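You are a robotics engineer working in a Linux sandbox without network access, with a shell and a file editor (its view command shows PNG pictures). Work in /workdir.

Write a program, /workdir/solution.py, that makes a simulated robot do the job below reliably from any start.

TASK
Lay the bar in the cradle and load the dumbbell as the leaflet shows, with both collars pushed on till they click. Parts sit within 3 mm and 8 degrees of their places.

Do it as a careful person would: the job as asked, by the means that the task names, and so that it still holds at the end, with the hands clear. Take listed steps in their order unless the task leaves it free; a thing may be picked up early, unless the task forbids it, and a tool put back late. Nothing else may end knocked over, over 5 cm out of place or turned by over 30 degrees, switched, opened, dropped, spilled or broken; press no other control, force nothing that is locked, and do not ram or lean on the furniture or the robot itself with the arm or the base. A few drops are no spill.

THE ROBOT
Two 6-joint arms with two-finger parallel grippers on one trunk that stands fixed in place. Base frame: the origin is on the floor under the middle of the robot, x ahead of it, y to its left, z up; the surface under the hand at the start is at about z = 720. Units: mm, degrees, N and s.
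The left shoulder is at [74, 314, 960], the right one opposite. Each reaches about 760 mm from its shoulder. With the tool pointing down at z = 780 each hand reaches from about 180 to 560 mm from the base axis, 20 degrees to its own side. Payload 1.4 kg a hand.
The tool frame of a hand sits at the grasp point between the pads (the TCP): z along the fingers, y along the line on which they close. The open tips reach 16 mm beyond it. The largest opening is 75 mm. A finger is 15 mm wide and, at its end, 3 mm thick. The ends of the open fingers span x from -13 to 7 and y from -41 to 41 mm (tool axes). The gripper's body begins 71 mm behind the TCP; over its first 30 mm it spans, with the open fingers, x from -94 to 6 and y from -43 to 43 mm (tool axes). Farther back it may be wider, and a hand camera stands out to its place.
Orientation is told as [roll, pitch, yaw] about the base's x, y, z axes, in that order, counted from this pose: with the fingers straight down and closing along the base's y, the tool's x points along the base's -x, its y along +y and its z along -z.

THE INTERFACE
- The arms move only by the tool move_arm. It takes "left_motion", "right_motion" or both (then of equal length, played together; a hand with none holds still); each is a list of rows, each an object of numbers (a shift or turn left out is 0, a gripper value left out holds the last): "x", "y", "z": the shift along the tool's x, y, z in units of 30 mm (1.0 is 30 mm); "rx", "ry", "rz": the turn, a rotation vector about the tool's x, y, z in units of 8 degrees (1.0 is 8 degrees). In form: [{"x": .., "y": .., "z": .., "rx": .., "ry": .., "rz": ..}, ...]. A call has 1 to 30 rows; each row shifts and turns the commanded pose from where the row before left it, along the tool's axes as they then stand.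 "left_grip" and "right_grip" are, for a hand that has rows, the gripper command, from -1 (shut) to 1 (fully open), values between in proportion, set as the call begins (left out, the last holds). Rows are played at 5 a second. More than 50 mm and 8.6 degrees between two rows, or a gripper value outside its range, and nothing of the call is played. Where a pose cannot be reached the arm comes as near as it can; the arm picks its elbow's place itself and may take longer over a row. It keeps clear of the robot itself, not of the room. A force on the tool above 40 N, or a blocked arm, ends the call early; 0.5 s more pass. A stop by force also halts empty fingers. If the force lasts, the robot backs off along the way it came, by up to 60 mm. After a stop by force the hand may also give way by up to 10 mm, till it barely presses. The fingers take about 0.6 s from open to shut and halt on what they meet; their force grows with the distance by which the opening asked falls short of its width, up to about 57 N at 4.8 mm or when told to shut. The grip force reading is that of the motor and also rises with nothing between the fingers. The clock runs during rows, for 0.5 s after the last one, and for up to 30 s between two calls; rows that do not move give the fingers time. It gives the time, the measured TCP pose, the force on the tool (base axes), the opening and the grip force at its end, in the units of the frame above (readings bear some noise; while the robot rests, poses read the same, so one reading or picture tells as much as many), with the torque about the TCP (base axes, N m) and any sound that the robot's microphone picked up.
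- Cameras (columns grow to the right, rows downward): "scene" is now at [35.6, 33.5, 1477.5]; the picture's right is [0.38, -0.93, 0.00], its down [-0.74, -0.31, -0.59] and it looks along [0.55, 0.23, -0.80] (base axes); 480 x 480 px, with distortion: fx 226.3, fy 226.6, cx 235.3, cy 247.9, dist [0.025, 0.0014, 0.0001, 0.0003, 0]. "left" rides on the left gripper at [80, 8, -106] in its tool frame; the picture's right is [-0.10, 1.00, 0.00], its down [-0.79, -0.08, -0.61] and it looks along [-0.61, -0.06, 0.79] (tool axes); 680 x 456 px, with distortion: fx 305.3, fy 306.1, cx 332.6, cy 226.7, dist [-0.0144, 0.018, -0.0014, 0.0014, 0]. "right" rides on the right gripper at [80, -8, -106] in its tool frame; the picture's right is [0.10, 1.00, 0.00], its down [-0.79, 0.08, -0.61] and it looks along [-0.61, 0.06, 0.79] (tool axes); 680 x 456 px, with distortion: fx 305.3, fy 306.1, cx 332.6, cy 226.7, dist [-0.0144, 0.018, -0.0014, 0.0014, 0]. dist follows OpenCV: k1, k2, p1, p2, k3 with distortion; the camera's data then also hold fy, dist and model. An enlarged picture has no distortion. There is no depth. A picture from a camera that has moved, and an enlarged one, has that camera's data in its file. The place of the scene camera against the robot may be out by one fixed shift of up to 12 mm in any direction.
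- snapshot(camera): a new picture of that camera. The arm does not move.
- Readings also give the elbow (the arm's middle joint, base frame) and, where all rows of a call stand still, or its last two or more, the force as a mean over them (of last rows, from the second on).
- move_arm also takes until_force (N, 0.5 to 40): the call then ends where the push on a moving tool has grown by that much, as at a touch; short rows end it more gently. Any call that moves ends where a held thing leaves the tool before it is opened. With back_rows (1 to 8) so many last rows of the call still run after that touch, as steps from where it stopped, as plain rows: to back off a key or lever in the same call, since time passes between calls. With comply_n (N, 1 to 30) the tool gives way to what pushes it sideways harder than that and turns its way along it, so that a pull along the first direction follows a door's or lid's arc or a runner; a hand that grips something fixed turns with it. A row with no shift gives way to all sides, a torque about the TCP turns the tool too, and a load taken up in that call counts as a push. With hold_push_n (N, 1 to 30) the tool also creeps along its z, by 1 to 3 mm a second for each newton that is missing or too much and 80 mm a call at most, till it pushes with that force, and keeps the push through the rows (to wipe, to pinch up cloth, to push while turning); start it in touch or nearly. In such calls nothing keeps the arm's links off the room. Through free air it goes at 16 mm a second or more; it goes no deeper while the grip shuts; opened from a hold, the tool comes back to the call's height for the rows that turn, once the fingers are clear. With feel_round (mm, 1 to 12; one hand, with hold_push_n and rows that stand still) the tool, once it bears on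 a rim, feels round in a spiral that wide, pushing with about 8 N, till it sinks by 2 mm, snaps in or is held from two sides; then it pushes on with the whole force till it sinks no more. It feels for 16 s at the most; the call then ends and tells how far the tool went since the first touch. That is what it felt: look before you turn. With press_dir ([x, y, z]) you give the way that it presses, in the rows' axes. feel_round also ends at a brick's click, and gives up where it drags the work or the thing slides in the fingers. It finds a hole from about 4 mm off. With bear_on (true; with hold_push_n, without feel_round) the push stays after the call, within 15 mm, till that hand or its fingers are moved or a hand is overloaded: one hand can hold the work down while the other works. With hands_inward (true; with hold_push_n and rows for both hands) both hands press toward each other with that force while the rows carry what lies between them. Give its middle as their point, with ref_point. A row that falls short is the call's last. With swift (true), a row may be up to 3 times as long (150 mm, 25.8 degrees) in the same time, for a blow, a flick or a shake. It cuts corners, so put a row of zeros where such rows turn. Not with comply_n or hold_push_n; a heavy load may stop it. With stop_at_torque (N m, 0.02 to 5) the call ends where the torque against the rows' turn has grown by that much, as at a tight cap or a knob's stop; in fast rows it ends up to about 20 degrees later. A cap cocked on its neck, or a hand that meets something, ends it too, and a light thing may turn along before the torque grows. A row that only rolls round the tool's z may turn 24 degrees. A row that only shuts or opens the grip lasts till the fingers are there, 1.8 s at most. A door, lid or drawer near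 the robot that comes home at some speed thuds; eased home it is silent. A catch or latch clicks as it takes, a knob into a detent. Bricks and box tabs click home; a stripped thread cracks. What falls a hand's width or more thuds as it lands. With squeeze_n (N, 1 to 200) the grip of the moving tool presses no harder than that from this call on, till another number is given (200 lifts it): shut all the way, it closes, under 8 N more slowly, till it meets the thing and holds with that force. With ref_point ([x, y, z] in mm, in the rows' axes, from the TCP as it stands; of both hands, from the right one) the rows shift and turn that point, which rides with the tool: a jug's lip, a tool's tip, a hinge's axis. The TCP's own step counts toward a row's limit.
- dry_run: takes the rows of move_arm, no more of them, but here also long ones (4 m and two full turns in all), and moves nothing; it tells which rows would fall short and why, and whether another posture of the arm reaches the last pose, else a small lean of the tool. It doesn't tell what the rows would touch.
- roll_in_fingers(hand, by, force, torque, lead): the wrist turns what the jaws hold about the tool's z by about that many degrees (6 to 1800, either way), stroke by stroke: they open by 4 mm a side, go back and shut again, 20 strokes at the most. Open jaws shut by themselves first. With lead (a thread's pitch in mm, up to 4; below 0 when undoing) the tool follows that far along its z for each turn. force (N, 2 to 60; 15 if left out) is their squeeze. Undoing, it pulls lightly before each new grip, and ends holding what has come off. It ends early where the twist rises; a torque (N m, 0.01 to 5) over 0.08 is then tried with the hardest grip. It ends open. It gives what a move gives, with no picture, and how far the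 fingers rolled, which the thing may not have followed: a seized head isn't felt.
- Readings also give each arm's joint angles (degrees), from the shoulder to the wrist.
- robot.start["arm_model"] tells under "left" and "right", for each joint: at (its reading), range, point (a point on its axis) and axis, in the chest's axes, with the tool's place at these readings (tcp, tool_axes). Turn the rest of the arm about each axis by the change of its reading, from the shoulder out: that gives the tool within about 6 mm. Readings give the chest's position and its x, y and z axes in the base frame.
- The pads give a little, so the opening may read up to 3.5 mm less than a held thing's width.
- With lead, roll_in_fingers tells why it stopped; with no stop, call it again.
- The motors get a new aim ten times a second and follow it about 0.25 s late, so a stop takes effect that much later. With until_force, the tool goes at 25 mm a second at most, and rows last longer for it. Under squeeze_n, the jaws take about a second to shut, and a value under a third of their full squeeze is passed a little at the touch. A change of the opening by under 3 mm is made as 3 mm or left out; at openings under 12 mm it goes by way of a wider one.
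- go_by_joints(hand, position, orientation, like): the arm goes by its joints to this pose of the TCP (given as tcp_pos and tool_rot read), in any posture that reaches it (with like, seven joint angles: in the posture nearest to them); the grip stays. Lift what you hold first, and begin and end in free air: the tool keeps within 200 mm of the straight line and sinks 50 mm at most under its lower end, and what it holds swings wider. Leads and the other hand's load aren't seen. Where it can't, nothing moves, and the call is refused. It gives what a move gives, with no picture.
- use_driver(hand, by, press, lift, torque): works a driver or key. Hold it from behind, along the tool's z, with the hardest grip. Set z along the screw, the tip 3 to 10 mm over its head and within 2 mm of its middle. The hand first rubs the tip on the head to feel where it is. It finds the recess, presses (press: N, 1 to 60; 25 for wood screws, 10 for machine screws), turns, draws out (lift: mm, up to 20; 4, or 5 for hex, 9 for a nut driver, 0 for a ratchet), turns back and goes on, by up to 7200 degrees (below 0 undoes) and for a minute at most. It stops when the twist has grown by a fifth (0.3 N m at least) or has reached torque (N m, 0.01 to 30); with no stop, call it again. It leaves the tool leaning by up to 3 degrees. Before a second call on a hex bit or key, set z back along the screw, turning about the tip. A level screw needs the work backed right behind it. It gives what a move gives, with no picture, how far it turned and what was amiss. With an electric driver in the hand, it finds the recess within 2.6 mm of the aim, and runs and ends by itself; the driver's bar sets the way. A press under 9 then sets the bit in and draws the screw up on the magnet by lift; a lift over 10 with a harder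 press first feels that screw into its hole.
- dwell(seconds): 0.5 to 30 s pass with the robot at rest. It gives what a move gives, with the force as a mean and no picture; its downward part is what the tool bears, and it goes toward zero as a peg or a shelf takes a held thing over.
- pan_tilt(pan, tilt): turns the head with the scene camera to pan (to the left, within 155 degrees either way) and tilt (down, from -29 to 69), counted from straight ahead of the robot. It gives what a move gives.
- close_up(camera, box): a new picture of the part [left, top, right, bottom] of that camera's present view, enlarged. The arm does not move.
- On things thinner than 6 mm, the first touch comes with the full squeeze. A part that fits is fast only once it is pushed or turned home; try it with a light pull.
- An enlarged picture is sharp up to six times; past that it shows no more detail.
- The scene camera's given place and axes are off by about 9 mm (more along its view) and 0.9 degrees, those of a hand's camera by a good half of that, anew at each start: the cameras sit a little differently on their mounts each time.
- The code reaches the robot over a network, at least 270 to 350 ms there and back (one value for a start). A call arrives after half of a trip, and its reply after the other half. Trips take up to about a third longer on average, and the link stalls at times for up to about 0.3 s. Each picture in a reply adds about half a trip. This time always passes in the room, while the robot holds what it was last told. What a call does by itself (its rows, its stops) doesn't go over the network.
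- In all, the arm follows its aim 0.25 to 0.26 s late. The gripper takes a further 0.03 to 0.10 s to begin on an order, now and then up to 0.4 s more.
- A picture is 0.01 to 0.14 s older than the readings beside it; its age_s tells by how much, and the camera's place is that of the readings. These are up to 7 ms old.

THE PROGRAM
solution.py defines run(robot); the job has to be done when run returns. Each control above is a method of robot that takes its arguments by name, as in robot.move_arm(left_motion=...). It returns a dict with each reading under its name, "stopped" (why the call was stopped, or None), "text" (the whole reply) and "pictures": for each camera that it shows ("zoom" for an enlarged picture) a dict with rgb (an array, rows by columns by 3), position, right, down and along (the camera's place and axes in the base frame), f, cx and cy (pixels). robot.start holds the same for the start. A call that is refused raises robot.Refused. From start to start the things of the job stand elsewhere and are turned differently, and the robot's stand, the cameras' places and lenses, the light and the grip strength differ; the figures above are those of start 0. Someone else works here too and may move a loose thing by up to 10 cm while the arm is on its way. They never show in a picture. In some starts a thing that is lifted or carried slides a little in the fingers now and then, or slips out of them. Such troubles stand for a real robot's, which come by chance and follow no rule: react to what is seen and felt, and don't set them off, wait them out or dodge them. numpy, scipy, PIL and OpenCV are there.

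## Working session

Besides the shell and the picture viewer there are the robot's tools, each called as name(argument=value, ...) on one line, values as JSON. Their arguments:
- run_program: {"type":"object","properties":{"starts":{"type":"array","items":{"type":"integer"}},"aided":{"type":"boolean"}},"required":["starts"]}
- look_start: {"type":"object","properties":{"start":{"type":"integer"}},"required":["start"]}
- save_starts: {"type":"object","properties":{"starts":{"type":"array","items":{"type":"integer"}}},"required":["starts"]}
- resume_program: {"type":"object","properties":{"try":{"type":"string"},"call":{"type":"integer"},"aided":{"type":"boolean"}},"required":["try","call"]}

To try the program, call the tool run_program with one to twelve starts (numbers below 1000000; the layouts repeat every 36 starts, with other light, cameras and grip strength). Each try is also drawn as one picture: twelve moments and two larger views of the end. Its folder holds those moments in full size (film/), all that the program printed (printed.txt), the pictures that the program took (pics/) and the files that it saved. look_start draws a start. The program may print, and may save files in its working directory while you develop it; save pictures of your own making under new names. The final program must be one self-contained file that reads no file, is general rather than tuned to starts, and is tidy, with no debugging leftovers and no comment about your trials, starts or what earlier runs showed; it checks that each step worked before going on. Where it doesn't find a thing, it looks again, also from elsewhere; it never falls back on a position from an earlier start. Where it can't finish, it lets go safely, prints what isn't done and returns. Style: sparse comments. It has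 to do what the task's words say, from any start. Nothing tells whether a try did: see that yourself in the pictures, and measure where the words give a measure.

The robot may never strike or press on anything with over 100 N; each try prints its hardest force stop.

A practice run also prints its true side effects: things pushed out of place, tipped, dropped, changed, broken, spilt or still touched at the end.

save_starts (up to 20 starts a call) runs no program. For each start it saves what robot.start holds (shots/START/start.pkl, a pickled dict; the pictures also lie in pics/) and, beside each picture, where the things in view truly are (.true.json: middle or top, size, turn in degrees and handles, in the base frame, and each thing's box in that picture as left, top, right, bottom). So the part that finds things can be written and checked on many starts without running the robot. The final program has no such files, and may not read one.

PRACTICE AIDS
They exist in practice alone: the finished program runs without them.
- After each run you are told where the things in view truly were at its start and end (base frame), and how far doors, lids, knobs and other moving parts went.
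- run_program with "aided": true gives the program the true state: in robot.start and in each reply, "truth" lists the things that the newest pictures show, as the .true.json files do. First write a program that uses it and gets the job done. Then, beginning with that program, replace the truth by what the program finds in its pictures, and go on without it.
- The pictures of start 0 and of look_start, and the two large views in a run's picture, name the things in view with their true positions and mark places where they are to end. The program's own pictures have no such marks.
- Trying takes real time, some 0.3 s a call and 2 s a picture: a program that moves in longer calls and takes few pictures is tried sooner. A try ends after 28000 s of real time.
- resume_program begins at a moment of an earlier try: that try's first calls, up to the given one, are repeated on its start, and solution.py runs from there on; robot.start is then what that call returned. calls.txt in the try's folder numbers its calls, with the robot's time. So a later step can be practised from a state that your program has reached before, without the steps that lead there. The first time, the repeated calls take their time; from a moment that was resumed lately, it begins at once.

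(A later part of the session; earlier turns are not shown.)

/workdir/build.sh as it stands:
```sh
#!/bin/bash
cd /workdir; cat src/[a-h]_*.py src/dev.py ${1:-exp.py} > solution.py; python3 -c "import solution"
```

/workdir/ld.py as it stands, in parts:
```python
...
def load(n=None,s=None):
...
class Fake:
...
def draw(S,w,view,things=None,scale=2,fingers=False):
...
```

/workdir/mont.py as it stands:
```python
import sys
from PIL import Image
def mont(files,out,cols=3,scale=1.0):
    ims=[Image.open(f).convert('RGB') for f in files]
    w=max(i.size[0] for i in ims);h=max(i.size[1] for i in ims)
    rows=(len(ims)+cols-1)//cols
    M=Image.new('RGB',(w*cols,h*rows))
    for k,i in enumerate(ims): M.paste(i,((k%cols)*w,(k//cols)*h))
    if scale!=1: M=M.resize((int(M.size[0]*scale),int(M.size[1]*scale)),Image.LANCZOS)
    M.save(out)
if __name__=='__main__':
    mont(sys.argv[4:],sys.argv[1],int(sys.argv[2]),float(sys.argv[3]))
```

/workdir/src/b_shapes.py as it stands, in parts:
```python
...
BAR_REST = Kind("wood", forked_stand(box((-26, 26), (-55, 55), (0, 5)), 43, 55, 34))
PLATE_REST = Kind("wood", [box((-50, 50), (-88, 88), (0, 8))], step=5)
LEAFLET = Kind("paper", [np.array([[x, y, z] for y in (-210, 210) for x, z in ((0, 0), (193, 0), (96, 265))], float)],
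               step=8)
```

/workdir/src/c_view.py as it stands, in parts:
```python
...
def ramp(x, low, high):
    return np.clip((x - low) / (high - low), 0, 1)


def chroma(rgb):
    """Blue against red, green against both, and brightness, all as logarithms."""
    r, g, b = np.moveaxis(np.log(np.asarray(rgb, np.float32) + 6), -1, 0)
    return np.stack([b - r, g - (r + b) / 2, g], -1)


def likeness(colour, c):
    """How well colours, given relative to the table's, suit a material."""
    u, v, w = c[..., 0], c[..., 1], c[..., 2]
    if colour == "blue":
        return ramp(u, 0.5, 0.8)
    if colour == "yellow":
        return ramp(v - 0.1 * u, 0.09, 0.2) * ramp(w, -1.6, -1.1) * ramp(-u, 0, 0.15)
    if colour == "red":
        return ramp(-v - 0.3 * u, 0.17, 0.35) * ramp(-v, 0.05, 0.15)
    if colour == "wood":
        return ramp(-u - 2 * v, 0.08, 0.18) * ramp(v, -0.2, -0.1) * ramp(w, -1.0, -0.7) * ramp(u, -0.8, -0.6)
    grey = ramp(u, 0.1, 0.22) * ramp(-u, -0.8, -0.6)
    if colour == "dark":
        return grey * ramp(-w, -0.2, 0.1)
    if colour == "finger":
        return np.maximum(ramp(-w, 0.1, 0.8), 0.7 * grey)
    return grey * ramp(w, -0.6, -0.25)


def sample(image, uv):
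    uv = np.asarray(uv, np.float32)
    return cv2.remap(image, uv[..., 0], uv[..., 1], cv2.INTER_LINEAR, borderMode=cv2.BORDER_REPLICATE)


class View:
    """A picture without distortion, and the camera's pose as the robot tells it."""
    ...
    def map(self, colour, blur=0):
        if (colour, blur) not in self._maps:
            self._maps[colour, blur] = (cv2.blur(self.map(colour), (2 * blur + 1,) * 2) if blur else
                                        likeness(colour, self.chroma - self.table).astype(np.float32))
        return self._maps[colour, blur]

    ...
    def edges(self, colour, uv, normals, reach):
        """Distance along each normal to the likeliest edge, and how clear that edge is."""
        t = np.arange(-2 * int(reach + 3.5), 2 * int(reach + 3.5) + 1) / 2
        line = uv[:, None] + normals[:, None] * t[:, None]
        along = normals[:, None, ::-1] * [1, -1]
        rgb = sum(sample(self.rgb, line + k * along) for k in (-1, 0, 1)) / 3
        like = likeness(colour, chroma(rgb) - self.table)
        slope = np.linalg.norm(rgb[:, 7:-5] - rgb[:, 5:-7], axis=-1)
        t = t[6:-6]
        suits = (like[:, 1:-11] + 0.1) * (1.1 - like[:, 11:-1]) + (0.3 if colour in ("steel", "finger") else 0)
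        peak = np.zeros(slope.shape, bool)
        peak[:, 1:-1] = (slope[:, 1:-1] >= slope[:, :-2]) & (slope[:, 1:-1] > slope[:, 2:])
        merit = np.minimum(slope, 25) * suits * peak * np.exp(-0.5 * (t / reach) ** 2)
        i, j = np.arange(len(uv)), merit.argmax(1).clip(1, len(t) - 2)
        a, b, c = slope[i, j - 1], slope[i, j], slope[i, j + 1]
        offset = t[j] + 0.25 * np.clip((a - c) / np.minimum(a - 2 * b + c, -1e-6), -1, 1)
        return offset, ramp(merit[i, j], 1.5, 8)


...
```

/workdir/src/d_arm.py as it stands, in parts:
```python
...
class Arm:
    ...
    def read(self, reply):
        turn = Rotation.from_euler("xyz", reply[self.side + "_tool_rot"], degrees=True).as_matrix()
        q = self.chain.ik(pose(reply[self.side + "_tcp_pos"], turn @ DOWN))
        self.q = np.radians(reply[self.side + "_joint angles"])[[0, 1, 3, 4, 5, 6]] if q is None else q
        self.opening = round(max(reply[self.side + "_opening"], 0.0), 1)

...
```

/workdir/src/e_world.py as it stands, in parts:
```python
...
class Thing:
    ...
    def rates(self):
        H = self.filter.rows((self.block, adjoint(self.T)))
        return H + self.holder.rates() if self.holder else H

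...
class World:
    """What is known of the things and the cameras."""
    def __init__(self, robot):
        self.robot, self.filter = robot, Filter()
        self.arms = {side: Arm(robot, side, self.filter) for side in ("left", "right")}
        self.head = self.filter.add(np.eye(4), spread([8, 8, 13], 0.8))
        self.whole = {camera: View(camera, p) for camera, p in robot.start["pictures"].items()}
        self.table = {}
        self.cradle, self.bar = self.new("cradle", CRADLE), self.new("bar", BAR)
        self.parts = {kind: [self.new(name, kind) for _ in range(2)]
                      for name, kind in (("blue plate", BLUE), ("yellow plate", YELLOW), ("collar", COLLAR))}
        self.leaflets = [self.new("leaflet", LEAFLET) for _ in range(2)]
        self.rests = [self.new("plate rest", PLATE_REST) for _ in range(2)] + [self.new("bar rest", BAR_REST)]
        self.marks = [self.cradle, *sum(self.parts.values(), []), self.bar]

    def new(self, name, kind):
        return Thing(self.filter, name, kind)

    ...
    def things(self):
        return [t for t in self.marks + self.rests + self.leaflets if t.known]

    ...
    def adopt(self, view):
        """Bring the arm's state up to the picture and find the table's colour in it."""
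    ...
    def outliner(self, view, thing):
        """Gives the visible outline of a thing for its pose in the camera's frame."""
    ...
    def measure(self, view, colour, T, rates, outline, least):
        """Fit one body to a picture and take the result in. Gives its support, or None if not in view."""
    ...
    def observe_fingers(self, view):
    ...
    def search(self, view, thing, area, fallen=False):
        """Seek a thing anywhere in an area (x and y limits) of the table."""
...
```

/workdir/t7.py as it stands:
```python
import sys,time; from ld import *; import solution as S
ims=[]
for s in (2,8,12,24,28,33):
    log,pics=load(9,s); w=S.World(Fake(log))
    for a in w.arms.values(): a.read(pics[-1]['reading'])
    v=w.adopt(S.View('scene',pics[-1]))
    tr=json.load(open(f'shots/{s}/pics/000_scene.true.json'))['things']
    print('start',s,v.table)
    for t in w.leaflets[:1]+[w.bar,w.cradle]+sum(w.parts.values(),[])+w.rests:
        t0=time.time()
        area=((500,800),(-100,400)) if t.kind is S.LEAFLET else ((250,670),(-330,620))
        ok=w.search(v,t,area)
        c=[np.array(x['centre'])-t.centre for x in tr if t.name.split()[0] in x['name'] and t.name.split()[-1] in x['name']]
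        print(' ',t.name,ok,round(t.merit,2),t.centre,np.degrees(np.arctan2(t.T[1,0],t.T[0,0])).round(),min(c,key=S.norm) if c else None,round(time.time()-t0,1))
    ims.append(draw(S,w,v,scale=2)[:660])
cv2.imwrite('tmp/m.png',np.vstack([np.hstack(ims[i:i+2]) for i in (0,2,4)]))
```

View /workdir/tmp/m.png

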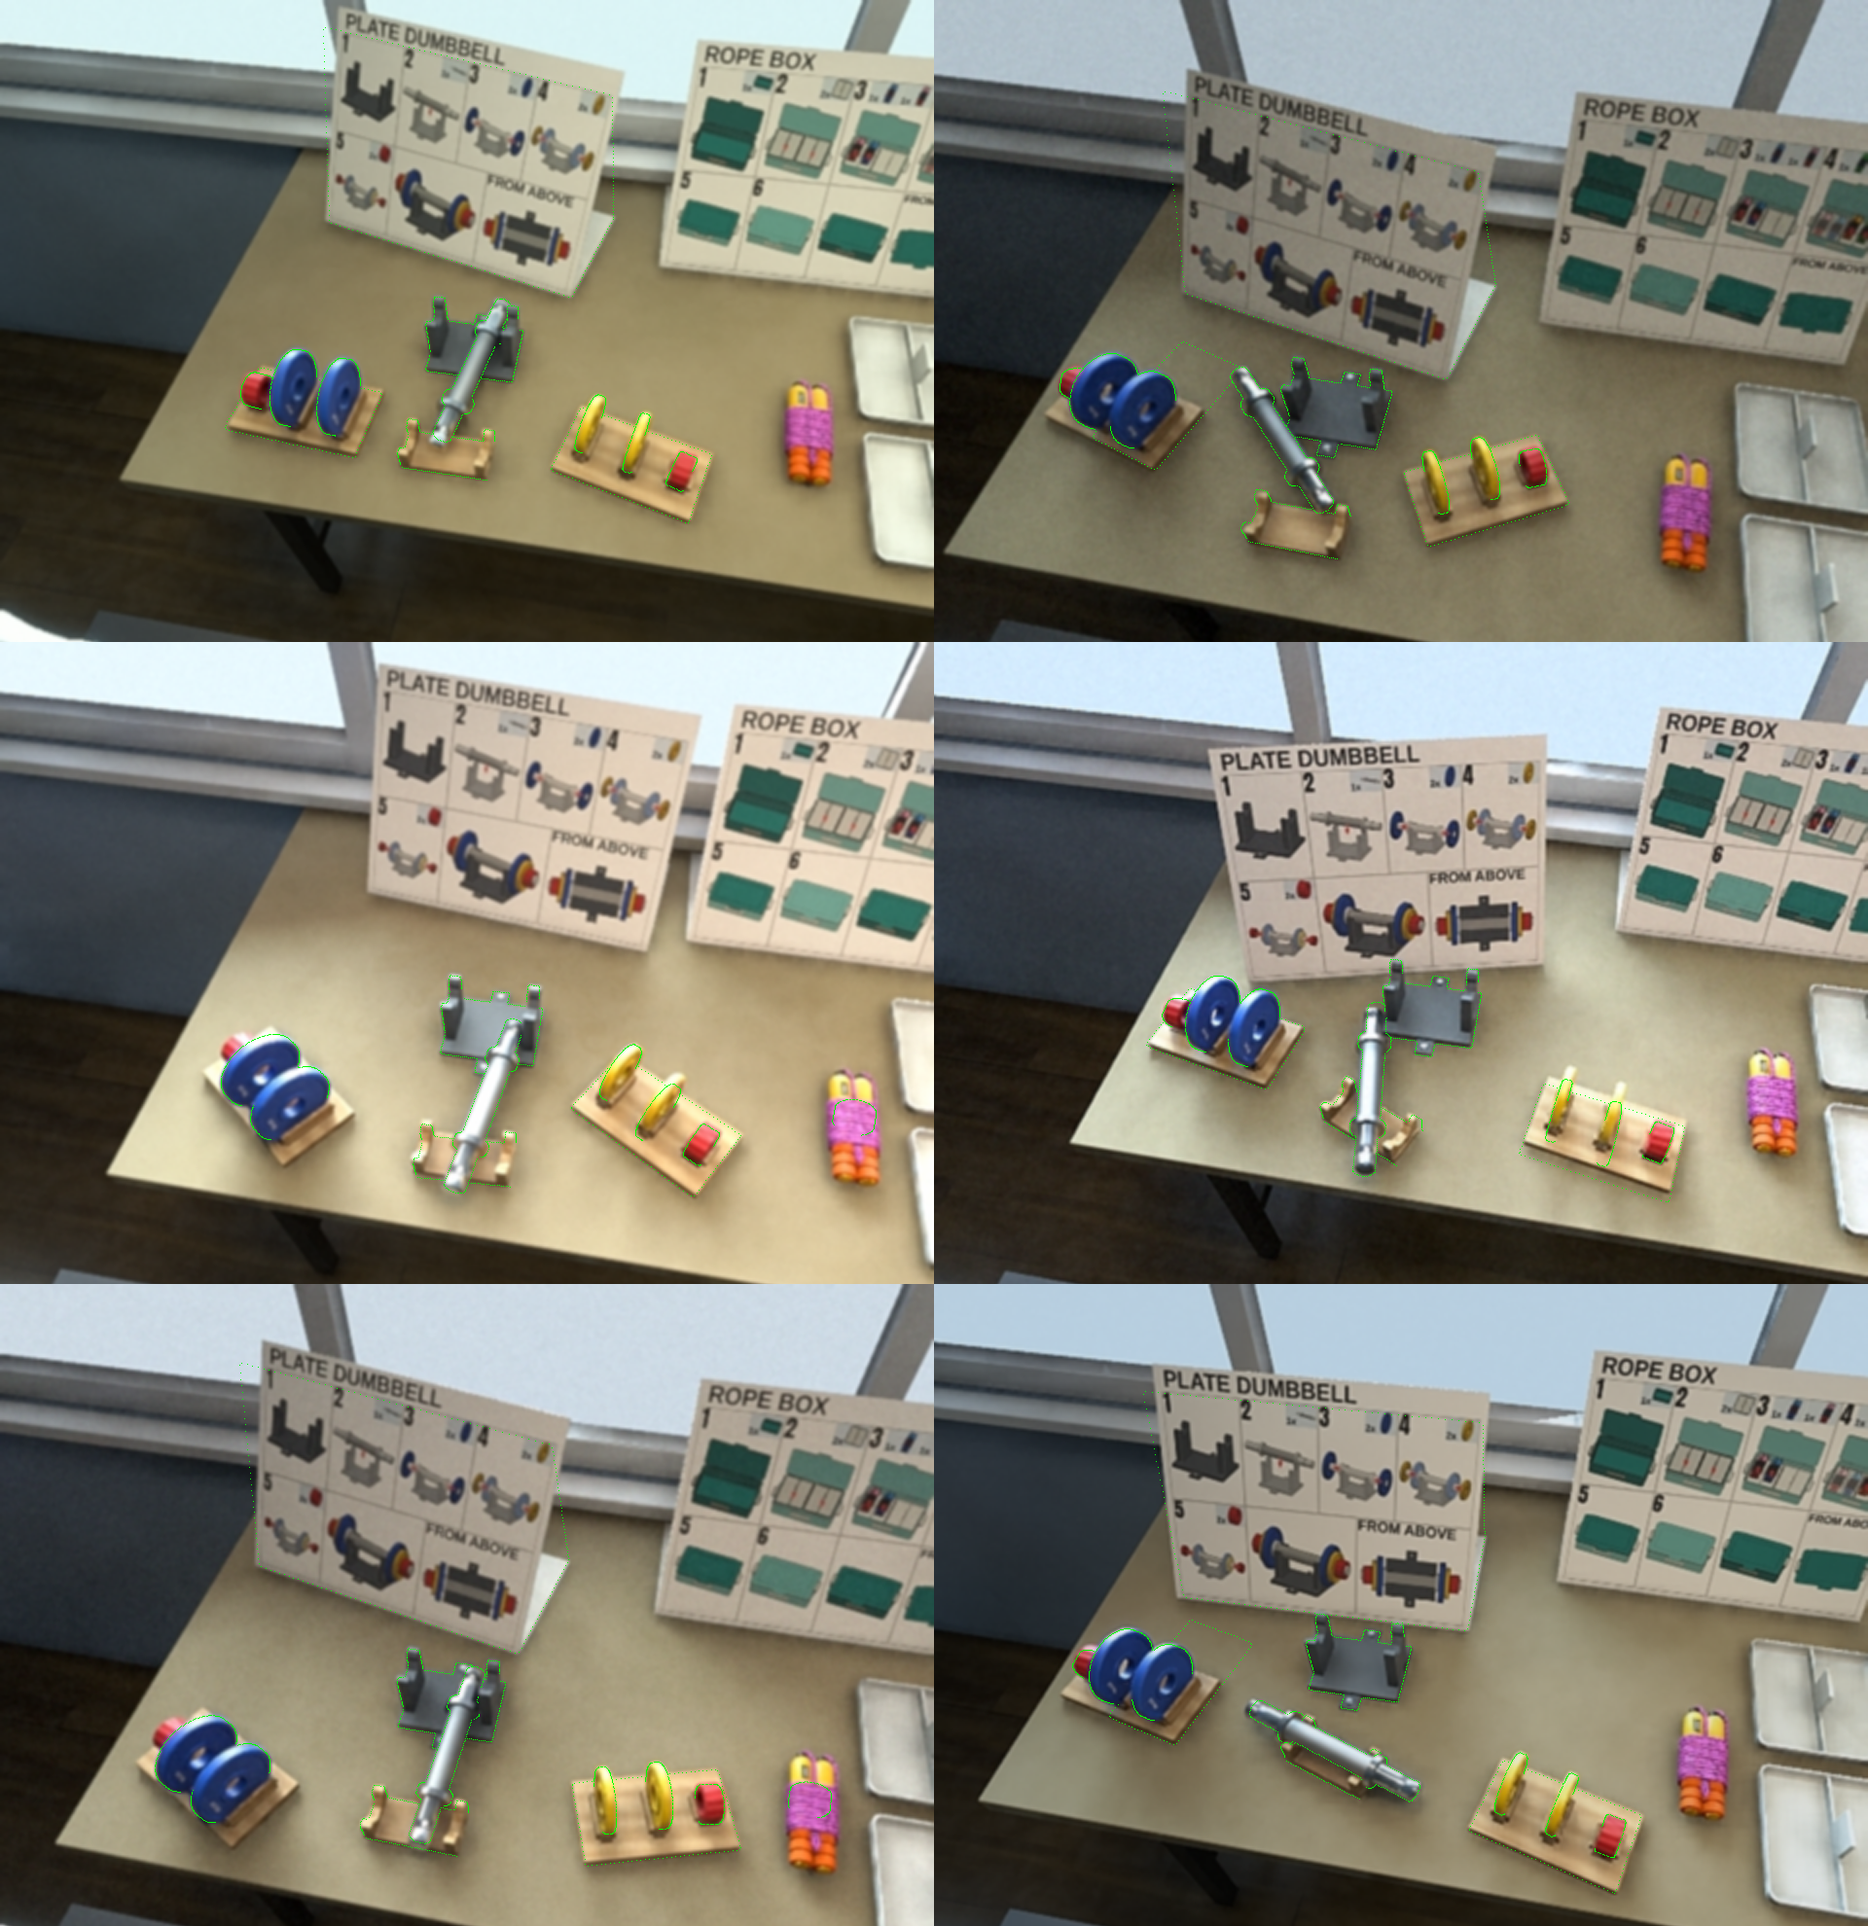

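```bash
cd /workdir && cat > t8.py <<'E'
import sys,time; from ld import *; import solution as S
P={2:[(190,108),(280,135),(295,60)],8:[(150,150),(250,180),(260,100)],12:[(200,128),(320,150),(340,60)],24:[(160,168),(300,160),(300,60)],28:[(140,140),(250,178),(270,85)],33:[(140,157),(260,170),(260,63)]}
for s in P:
    log,pics=load(9,s); w=S.World(Fake(log))
    for a in w.arms.values(): a.read(pics[-1]['reading'])
    v=w.adopt(S.View('scene',pics[-1]))
    print(s,v.table,[ (np.median(v.chroma[y-2:y+3,x-2:x+3].reshape(-1,3),0)-v.table) for x,y in P[s]])
    if s==24:
        for y in range(216,256,3): print(v.rgb[y,327-(y-218)//4].round(), v.chroma[y,327-(y-218)//4]-v.table, v.rgb[y,310].round())
E
python3 t8.py; python3 mont.py tmp/m.png 3 0.7 runs/007_start10/pics/0{55,65,71,77,84}_left.png runs/007_start10/pics/080_zoom.png
```

```text
2 [-0.4   0.11  5.01] [array([ 0.27, -0.06,  0.17], dtype=float32), array([ 0.27, -0.07,  0.05], dtype=float32), array([ 0.25, -0.06,  0.32], dtype=float32)]
8 [-0.3   0.09  4.78] [array([ 0.16, -0.05,  0.06], dtype=float32), array([ 0.15, -0.06,  0.18], dtype=float32), array([ 0.17, -0.05,  0.21], dtype=float32)]
12 [-0.32  0.07  5.24] [array([ 0.14, -0.06, -0.07], dtype=float32), array([ 0.11, -0.06,  0.14], dtype=float32), array([ 0.17, -0.06,  0.05], dtype=float32)]
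24 [-0.21  0.06  5.2 ] [array([ 0.09, -0.04, -0.02], dtype=float32), array([ 0.05, -0.06,  0.08], dtype=float32), array([ 0.09, -0.06,  0.09], dtype=float32)]
[202. 197. 165.] [0.02 0.01 0.11] [187. 179. 151.]
[252. 251. 233.] [ 0.14 -0.03  0.35] [191. 183. 154.]
[253. 251. 235.] [ 0.14 -0.03  0.35] [192. 182. 155.]
[251. 245. 175.] [-0.13  0.09  0.33] [190. 184. 153.]
[249. 242. 140.] [-0.35  0.19  0.31] [185. 177. 149.]
[251. 235. 116.] [-0.53  0.25  0.29] [176. 167. 140.]
[241. 201.  56.] [-1.17  0.45  0.13] [177. 168. 140.]
[209. 163.  25.] [-1.71  0.66 -0.07] [212. 200. 170.]
[203. 158.  38.] [-1.34  0.47 -0.1 ] [241. 226. 190.]
[165. 127.  26.] [-1.46  0.52 -0.31] [241. 223. 184.]
[151. 120.  37.] [-1.07  0.35 -0.37] [228. 203. 163.]
[97. 72. 34.] [-0.73  0.13 -0.84] [229. 207. 166.]
[105.  78.  50.] [-0.48  0.   -0.77] [251. 233. 194.]
[213. 182. 137.] [-0.21 -0.    0.04] [244. 223. 178.]
28 [-0.3   0.08  5.05] [array([ 0.15, -0.06, -0.1 ], dtype=float32), array([ 0.13, -0.06,  0.05], dtype=float32), array([ 0.22, -0.06, -0.01], dtype=float32)]
33 [-0.29  0.08  4.93] [array([ 0.14, -0.06,  0.13], dtype=float32), array([ 0.12, -0.05,  0.25], dtype=float32), array([ 0.15, -0.06,  0.27], dtype=float32)]
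```

View /workdir/tmp/m.png

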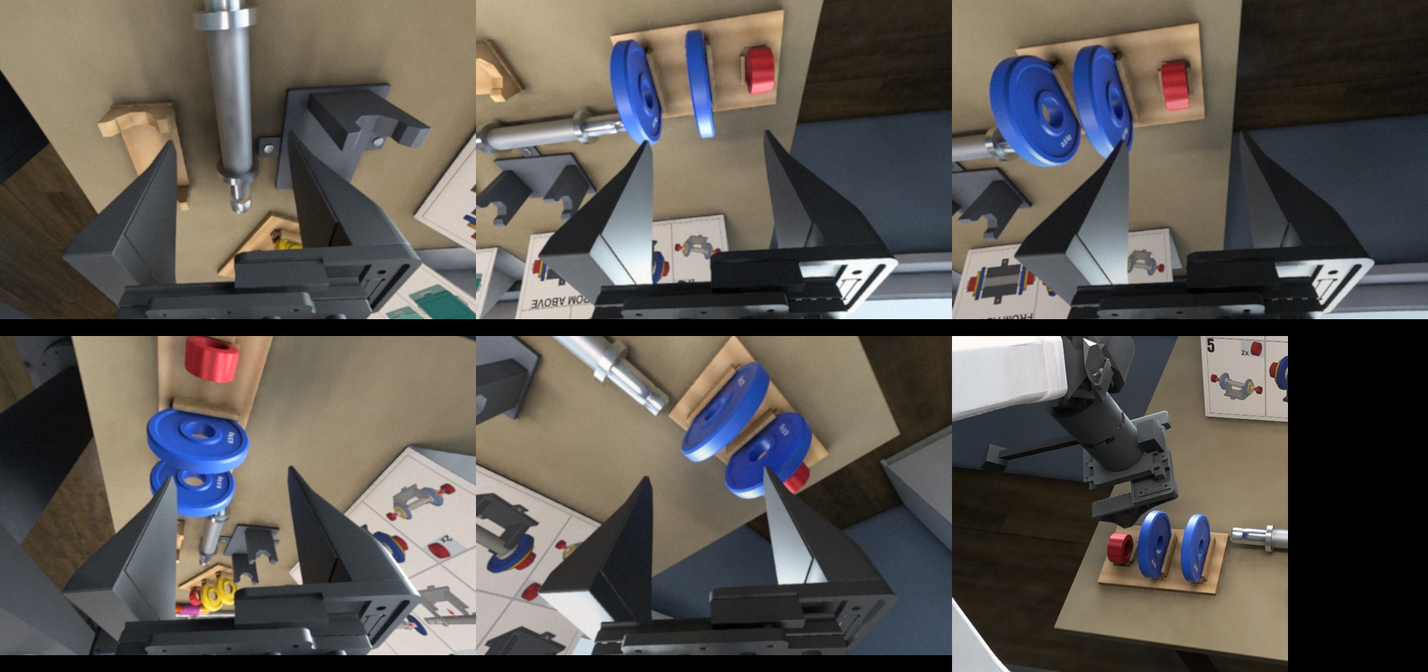

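```bash
cd /workdir && python3 - <<'E'
import re
p='src/c_view.py'; s=open(p).read()
a=s.index('def likeness'); b=s.index('def sample')
s=s[:a]+'''def likeness(colour, c, table):
    """How well colours suit a material, judged against the colour of the table."""
    u, v, w = np.moveaxis(c - table, -1, 0)
    if colour == "blue":
        return ramp(u, 0.5, 0.8)
    if colour == "yellow":
        glare = 0.8 * ramp(c[..., 2], 5.49, 5.53)
        return np.maximum(ramp(v - 0.1 * u, 0.09, 0.2) * ramp(w, -1.6, -1.1) * ramp(-u, 0, 0.15), glare)
    if colour == "red":
        return ramp(-v - 0.3 * u, 0.17, 0.35) * ramp(-v, 0.05, 0.15) * ramp(0.3 * v - u, -0.25, -0.1)
    if colour == "wood":
        return ramp(-u - 2 * v, 0.08, 0.18) * ramp(v, -0.2, -0.1) * ramp(w, -1.0, -0.7) * ramp(u, -0.8, -0.6)
    if colour == "paper":
        return ramp(0.15 * u - v, 0.025, 0.055) * ramp(u, -0.03, 0.03) * ramp(-u, -0.4, -0.3) * ramp(w, -0.5, -0.3)
    grey = ramp(u, 0.1, 0.22) * ramp(-u, -0.8, -0.6)
    if colour == "dark":
        return grey * ramp(-w, -0.2, 0.1)
    if colour == "finger":
        return np.maximum(ramp(-w, 0.1, 0.8), 0.7 * grey)
    return grey * ramp(w, -0.6, -0.25)


'''+s[b:]
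s=s.replace('self.chroma - self.table','self.chroma, self.table').replace('chroma(rgb) - self.table','chroma(rgb), self.table')
open(p,'w').write(s)
p='src/b_shapes.py'; s=open(p).read()
s=s.replace('(96, 265)','(134, 265)')
s=re.sub(r'PLATE_REST = .*\n','',s)
open(p,'w').write(s)
p='src/e_world.py'; s=open(p).read()
s=s.replace('''        self.leaflets = [self.new("leaflet", LEAFLET) for _ in range(2)]
        self.rests = [self.new("plate rest", PLATE_REST) for _ in range(2)] + [self.new("bar rest", BAR_REST)]
''','''        self.leaflet, self.bar_rest = self.new("leaflet", LEAFLET), self.new("bar rest", BAR_REST)
''').replace('self.marks + self.rests + self.leaflets','self.marks + [self.bar_rest, self.leaflet]')
open(p,'w').write(s)
E
sed -i 's/w.leaflets\[:1\]/[w.leaflet]/; s/+w.rests/+[w.bar_rest]/' t7.py
cat > t9.py <<'E'
import sys,time; from ld import *; import solution as S
log,pics=load(7); w=S.World(Fake(log)); s=10
tr=json.load(open(f'shots/{s}/pics/000_scene.true.json'))['things']
def err(t):
    c=[t.centre-np.array(x['centre']) for x in tr if t.name.split()[0] in x['name'] and t.name.split()[-1] in x['name']]
    return min(c,key=S.norm) if c else t.centre-[520,40,720]
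ims=[]
for k,p in enumerate(pics):
    for a in w.arms.values(): a.read(p['reading'])
    v=w.adopt(S.View(p['camera'],p))
    if k==0: continue
    if k==1:
        print(p['file'],v.f)
        v=w.adopt(S.View('scene',pics[0]))
        for t in [w.bar,w.cradle]+sum(w.parts.values(),[]):
            print(t.name,w.search(v,t,((250,600),(-280,620))),err(t))
        v=w.adopt(S.View(p['camera'],p))
    t0=time.time()
    f=w.observe_fingers(v) if p['camera']!='scene' else None
    r=[w.measure(v,t.kind.colour,t.T,t.rates(),w.outliner(v,t),0.55) if t.known else None for t in w.marks]
    print(os.path.basename(p['file']),p['camera'],f,[None if x is None else round(float(x),2) for x in r],round(time.time()-t0,1),err(w.cradle),err(w.bar),err(w.marks[1]))
    if p['kind']=='left': ims.append(draw(S,w,v,scale=1))
for t in w.marks: print(t.name,err(t),np.sqrt(np.diag(w.filter.cov)[t.block.at])[:3])
a=w.arms['left']; print(a.base.value[:3,3],np.degrees(a.offsets.value),np.degrees(a.flex.value),a.mount.value[:3,3])
cv2.imwrite('tmp/m.png',np.vstack([np.hstack(ims[i:i+2]) for i in (0,5,8)]))
E
./build.sh; python3 t9.py; python3 t7.py | grep -v blue | cut -c1-90 | grep -E "leaf|yellow|collar"; python3 t9.py >/dev/null
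```

```text
/workdir/runs/007_start10/pics/004_zoom.png 1158.4
bar True [35.99  1.7   2.92]
cradle True [32.36 -3.33  0.  ]
blue plate True [28.31  6.03  0.  ]
blue plate True [29.27  3.64  0.  ]
yellow plate True [ 38.92 -12.35   0.  ]
yellow plate True [37.94 -9.29  0.  ]
collar True [ 30.24 -13.54   0.  ]
collar True [24.61  3.32  0.  ]
004_zoom.png scene None [0.93, None, None, None, 1.0, None, None, 0.86] 0.1 [20.55 -0.92  0.01] [21.49 -1.26 -1.92] [15.46  6.76 -0.01]
005_zoom.png scene None [0.96, None, 1.0, None, None, None, None, 0.85] 0.1 [24.94 -0.92  0.01] [26.19 -1.2  -3.3 ] [19.47  6.91 -0.01]
006_zoom.png scene None [None, 0.97, 0.95, None, None, None, 0.45, 0.85] 0.1 [26.61 -1.21  0.03] [27.68 -1.08 -2.43] [28.   -0.69 -0.26]
007_zoom.png scene None [0.95, None, None, 0.96, 0.98, 0.93, None, 0.83] 0.1 [24.7  -0.15  0.04] [25.9  -0.1  -3.15] [24.85 -0.3  -0.28]
008_zoom.png scene None [0.98, 0.97, 1.0, 0.93, 0.94, 0.9, 0.47, 0.87] 0.1 [26.16 -1.22  0.04] [27.22 -1.23 -2.93] [26.33 -1.24 -0.32]
015_left.png left True [None, None, None, None, None, None, None, None] 0.1 [26.16 -1.22  0.04] [27.22 -1.23 -2.93] [26.33 -1.24 -0.32]
016_zoom.png left True [None, None, None, None, None, None, None, None] 0.0 [26.16 -1.22  0.04] [27.22 -1.23 -2.93] [26.33 -1.24 -0.32]
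017_zoom.png scene None [0.97, 0.98, 1.0, None, 1.0, None, None, 0.93] 0.1 [26.04 -1.26  0.05] [27.11 -1.3  -2.97] [26.19 -1.3  -0.36]
023_left.png left True [None, None, None, None, None, None, None, None] 0.0 [26.04 -1.26  0.05] [27.11 -1.3  -2.97] [26.19 -1.3  -0.36]
024_zoom.png left True [None, None, None, None, None, None, None, None] 0.0 [26.04 -1.26  0.05] [27.11 -1.3  -2.97] [26.19 -1.3  -0.36]
026_zoom.png scene None [0.96, None, 0.64, 0.96, 1.0, None, None, 0.89] 0.1 [26.16 -1.28  0.05] [27.3  -1.24 -3.  ] [26.65 -1.15 -0.37]
030_left.png left True [None, None, None, None, None, None, None, None] 0.0 [26.16 -1.28  0.05] [27.3  -1.24 -3.  ] [26.65 -1.15 -0.37]
031_zoom.png left True [None, None, None, None, None, None, None, None] 0.0 [26.16 -1.28  0.05] [27.3  -1.24 -3.  ] [26.65 -1.15 -0.37]
032_zoom.png scene None [0.95, None, 1.0, 0.96, 1.0, None, None, 0.89] 0.1 [26.21 -1.27  0.05] [27.31 -1.24 -2.94] [26.73 -1.12 -0.37]
036_left.png left True [None, None, None, None, None, None, None, None] 0.0 [26.21 -1.27  0.05] [27.31 -1.24 -2.94] [26.73 -1.12 -0.37]
037_zoom.png left True [None, None, None, None, None, None, None, None] 0.0 [26.21 -1.27  0.05] [27.31 -1.24 -2.94] [26.73 -1.12 -0.37]
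039_zoom.png scene None [0.96, 1.0, 1.0, 1.0, 0.99, None, None, 0.85] 0.1 [26.34 -1.32  0.05] [27.43 -1.24 -2.87] [27.05 -1.01 -0.43]
043_left.png left True [None, None, None, None, None, None, None, None] 0.0 [26.34 -1.32  0.05] [27.43 -1.24 -2.87] [27.05 -1.01 -0.43]
044_zoom.png left True [None, None, None, None, None, None, None, None] 0.0 [26.34 -1.32  0.05] [27.43 -1.24 -2.87] [27.05 -1.01 -0.43]
045_zoom.png scene None [0.99, 0.4, 1.0, None, 1.0, None, None, 0.93] 0.1 [26.37 -1.34  0.06] [27.54 -1.25 -3.  ] [27.11 -1.01 -0.43]
049_left.png left True [None, None, None, None, None, None, None, None] 0.0 [26.37 -1.34  0.06] [27.54 -1.25 -3.  ] [27.11 -1.01 -0.43]
050_zoom.png left True [None, None, None, None, None, None, None, None] 0.0 [26.37 -1.34  0.06] [27.54 -1.25 -3.  ] [27.11 -1.01 -0.43]
051_zoom.png scene None [0.92, 0.99, 1.0, None, None, None, 0.51, 0.93] 0.1 [26.25 -1.4   0.06] [27.43 -1.34 -3.04] [26.99 -1.08 -0.49]
055_left.png left True [None, None, None, None, None, None, None, None] 0.0 [26.25 -1.4   0.06] [27.43 -1.34 -3.04] [26.99 -1.08 -0.49]
056_zoom.png left True [None, None, None, None, None, None, None, None] 0.0 [26.25 -1.4   0.06] [27.43 -1.34 -3.04] [26.99 -1.08 -0.49]
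058_zoom.png scene None [1.0, 0.16, 0.63, None, 0.99, None, None, 0.83] 0.1 [26.24 -1.37  0.06] [27.34 -1.33 -2.94] [26.89 -1.09 -0.49]
065_left.png left True [None, None, None, None, None, None, None, None] 0.0 [26.24 -1.37  0.06] [27.34 -1.33 -2.94] [26.89 -1.09 -0.49]
066_zoom.png left True [None, None, None, None, None, None, None, None] 0.0 [26.24 -1.37  0.06] [27.34 -1.33 -2.94] [26.89 -1.09 -0.49]
067_zoom.png scene None [None, 0.99, 0.99, None, None, None, 0.51, 0.86] 0.1 [26.29 -1.5   0.06] [27.37 -1.43 -2.88] [27.06 -1.12 -0.51]
071_left.png left True [None, None, None, None, None, None, None, None] 0.0 [26.29 -1.5   0.06] [27.37 -1.43 -2.88] [27.06 -1.12 -0.51]
072_zoom.png left True [None, None, None, None, None, None, None, None] 0.0 [26.29 -1.5   0.06] [27.37 -1.43 -2.88] [27.06 -1.12 -0.51]
073_zoom.png scene None [None, 1.0, 1.0, None, None, None, 0.47, 0.95] 0.1 [26.22 -1.59  0.07] [27.22 -1.54 -2.76] [26.97 -1.2  -0.54]
077_left.png left True [None, None, None, None, None, None, None, None] 0.0 [26.22 -1.59  0.07] [27.22 -1.54 -2.76] [26.97 -1.2  -0.54]
078_zoom.png left True [None, None, None, None, None, None, None, None] 0.0 [26.22 -1.59  0.07] [27.22 -1.54 -2.76] [26.97 -1.2  -0.54]
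080_zoom.png scene None [None, 0.99, 1.0, None, None, None, 0.5, 0.9] 0.1 [26.16 -1.61  0.07] [27.1  -1.57 -2.66] [26.91 -1.2  -0.57]
084_left.png left True [None, None, None, None, None, None, None, None] 0.0 [26.16 -1.61  0.07] [27.1  -1.57 -2.66] [26.91 -1.2  -0.57]
085_zoom.png left True [None, None, None, None, None, None, None, None] 0.0 [26.16 -1.61  0.07] [27.1  -1.57 -2.66] [26.91 -1.2  -0.57]
086_zoom.png scene None [1.0, 0.89, 1.0, None, None, None, 0.49, 0.91] 0.1 [26.04 -1.65  0.07] [27.   -1.64 -2.72] [26.8  -1.29 -0.6 ]
090_left.png left True [None, None, None, None, None, None, None, None] 0.0 [26.04 -1.65  0.07] [27.   -1.64 -2.72] [26.8  -1.29 -0.6 ]
092_left.png left True [None, None, None, None, None, None, None, None] 0.0 [26.04 -1.65  0.07] [27.   -1.64 -2.72] [26.8  -1.29 -0.6 ]
094_left.png left False [None, None, None, None, None, None, None, None] 0.0 [26.04 -1.65  0.07] [27.   -1.64 -2.72] [26.8  -1.29 -0.6 ]
097_zoom.png scene None [0.95, 0.97, 1.0, None, 1.0, None, 0.57, 0.93] 0.1 [26.16 -1.75  0.08] [27.1 -1.7 -2.6] [27.11 -1.23 -0.6 ]
099_zoom.png scene None [0.95, None, 0.96, None, None, None, None, 0.9] 0.1 [26.14 -1.84  0.08] [27.09 -1.8  -2.61] [27.12 -1.32 -0.61]
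102_zoom.png scene None [0.95, 0.03, None, 1.0, 1.0, None, 0.0, 0.99] 0.1 [26.15 -1.89  0.08] [27.14 -1.84 -2.66] [27.17 -1.35 -0.61]
cradle [26.15 -1.89  0.08] [1.44 1.78 0.1 ]
blue plate [27.17 -1.35 -0.61] [2.15 1.62 0.45]
blue plate [27.25 -1.37 -0.79] [1.95 1.61 0.43]
yellow plate [24.99 -1.67 -0.17] [1.3  1.82 0.48]
yellow plate [24.65 -2.   -0.07] [1.3  1.82 0.47]
collar [23.87 -1.66 -0.23] [1.41 1.78 0.49]
collar [27.06  0.29 -0.16] [1.88 2.25 0.5 ]
bar [27.14 -1.84 -2.66] [1.53 1.64 0.52]
[0. 0. 0.] [0. 0. 0. 0. 0. 0.] [0. 0. 0. 0. 0. 0.] [ 1.08 -2.55  4.17]
  leaflet True 0.5 [818.31 269.15 720.  ] -14.0 None 0.7
  yellow plate True 0.8 [514.86   9.31 767.  ] -15.0 [-20.86   9.69   0.  ] 0.3
  yellow plate True 0.79 [498.16 -48.79 767.  ] -13.0 [-19.16   9.79   0.  ] 0.3
  collar True 0.86 [503.85 439.12 752.  ] 1.0 [-16.85   6.88   0.  ] 0.3
  collar True 0.82 [ 476.83 -106.19  752.  ] -19.0 [-17.83  10.19   0.  ] 0.3
  leaflet True 0.33 [649.74 329.58 720.  ] -13.0 None 0.9
  yellow plate True 0.92 [444.28  46.55 767.  ] 28.0 [ 1.72 -7.55  0.  ] 0.3
  yellow plate True 0.91 [416.26  99.88 767.  ] 28.0 [ 0.74 -7.88  0.  ] 0.3
  collar True 0.94 [463.45  -8.91 752.  ] 22.0 [ 5.55 -7.09  0.  ] 0.3
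  collar True 0.73 [484.17 582.9  752.  ] -6.0 [ -3.17 -12.9    0.  ] 0.3
  leaflet True 0.4 [778.82 167.61 720.  ] -6.0 None 0.8
  yellow plate True 0.87 [510.87 -24.82 767.  ] -30.0 [-4.87 -0.18  0.  ] 0.3
  yellow plate True 0.67 [478.22 -75.31 767.  ] -27.0 [-3.22 -1.69  0.  ] 0.3
  collar True 0.97 [ 438.68 -125.22  752.  ] -28.0 [0.32 0.22 0.  ] 0.2
  collar True 0.29 [ 454.98 -288.03  752.  ] 81.0 [-15.98 163.03   0.  ] 0.2
  leaflet True 0.47 [671.73 201.45 720.  ] 15.0 None 0.9
  yellow plate True 0.77 [478.86 -36.95 767.  ] -11.0 [11.14 -7.05  0.  ] 0.3
  yellow plate True 0.73 [466.72 -95.84 767.  ] -11.0 [11.28 -7.16  0.  ] 0.3
  collar True 0.91 [ 446.18 -151.51  752.  ] -15.0 [14.82 -9.49  0.  ] 0.2
  collar True 0.85 [524.86 455.37 752.  ] -90.0 [17.14  5.63  0.  ] 0.2
  leaflet True 0.28 [669.61 325.29 720.  ] -14.0 None 0.8
  yellow plate True 0.87 [411.31 -78.23 767.  ] 17.0 [5.69 5.23 0.  ] 0.3
  yellow plate True 0.85 [394.76 -19.74 767.  ] 16.0 [4.24 4.74 0.  ] 0.3
  collar True 0.95 [ 418.13 -136.81  752.  ] 11.0 [10.87  4.81  0.  ] 0.3
  collar True 0.7 [395.36 496.02 752.  ] -29.0 [-5.36 -1.02  0.  ] 0.3
  leaflet True 0.29 [657.48 319.11 720.  ] 2.0 None 0.8
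  yellow plate True 0.68 [409.53  12.02 767.  ] -15.0 [2.47 7.98 0.  ] 0.3
  yellow plate True 0.58 [393.36 -47.54 767.  ] -16.0 [3.64 9.54 0.  ] 0.3
  collar True 0.87 [ 372.1  -104.95  752.  ] -13.0 [ 3.9  10.95  0.  ] 0.2
  collar True 0.77 [493.36 570.71 752.  ] -88.0 [ 0.64 -0.71  0.  ] 0.3
```

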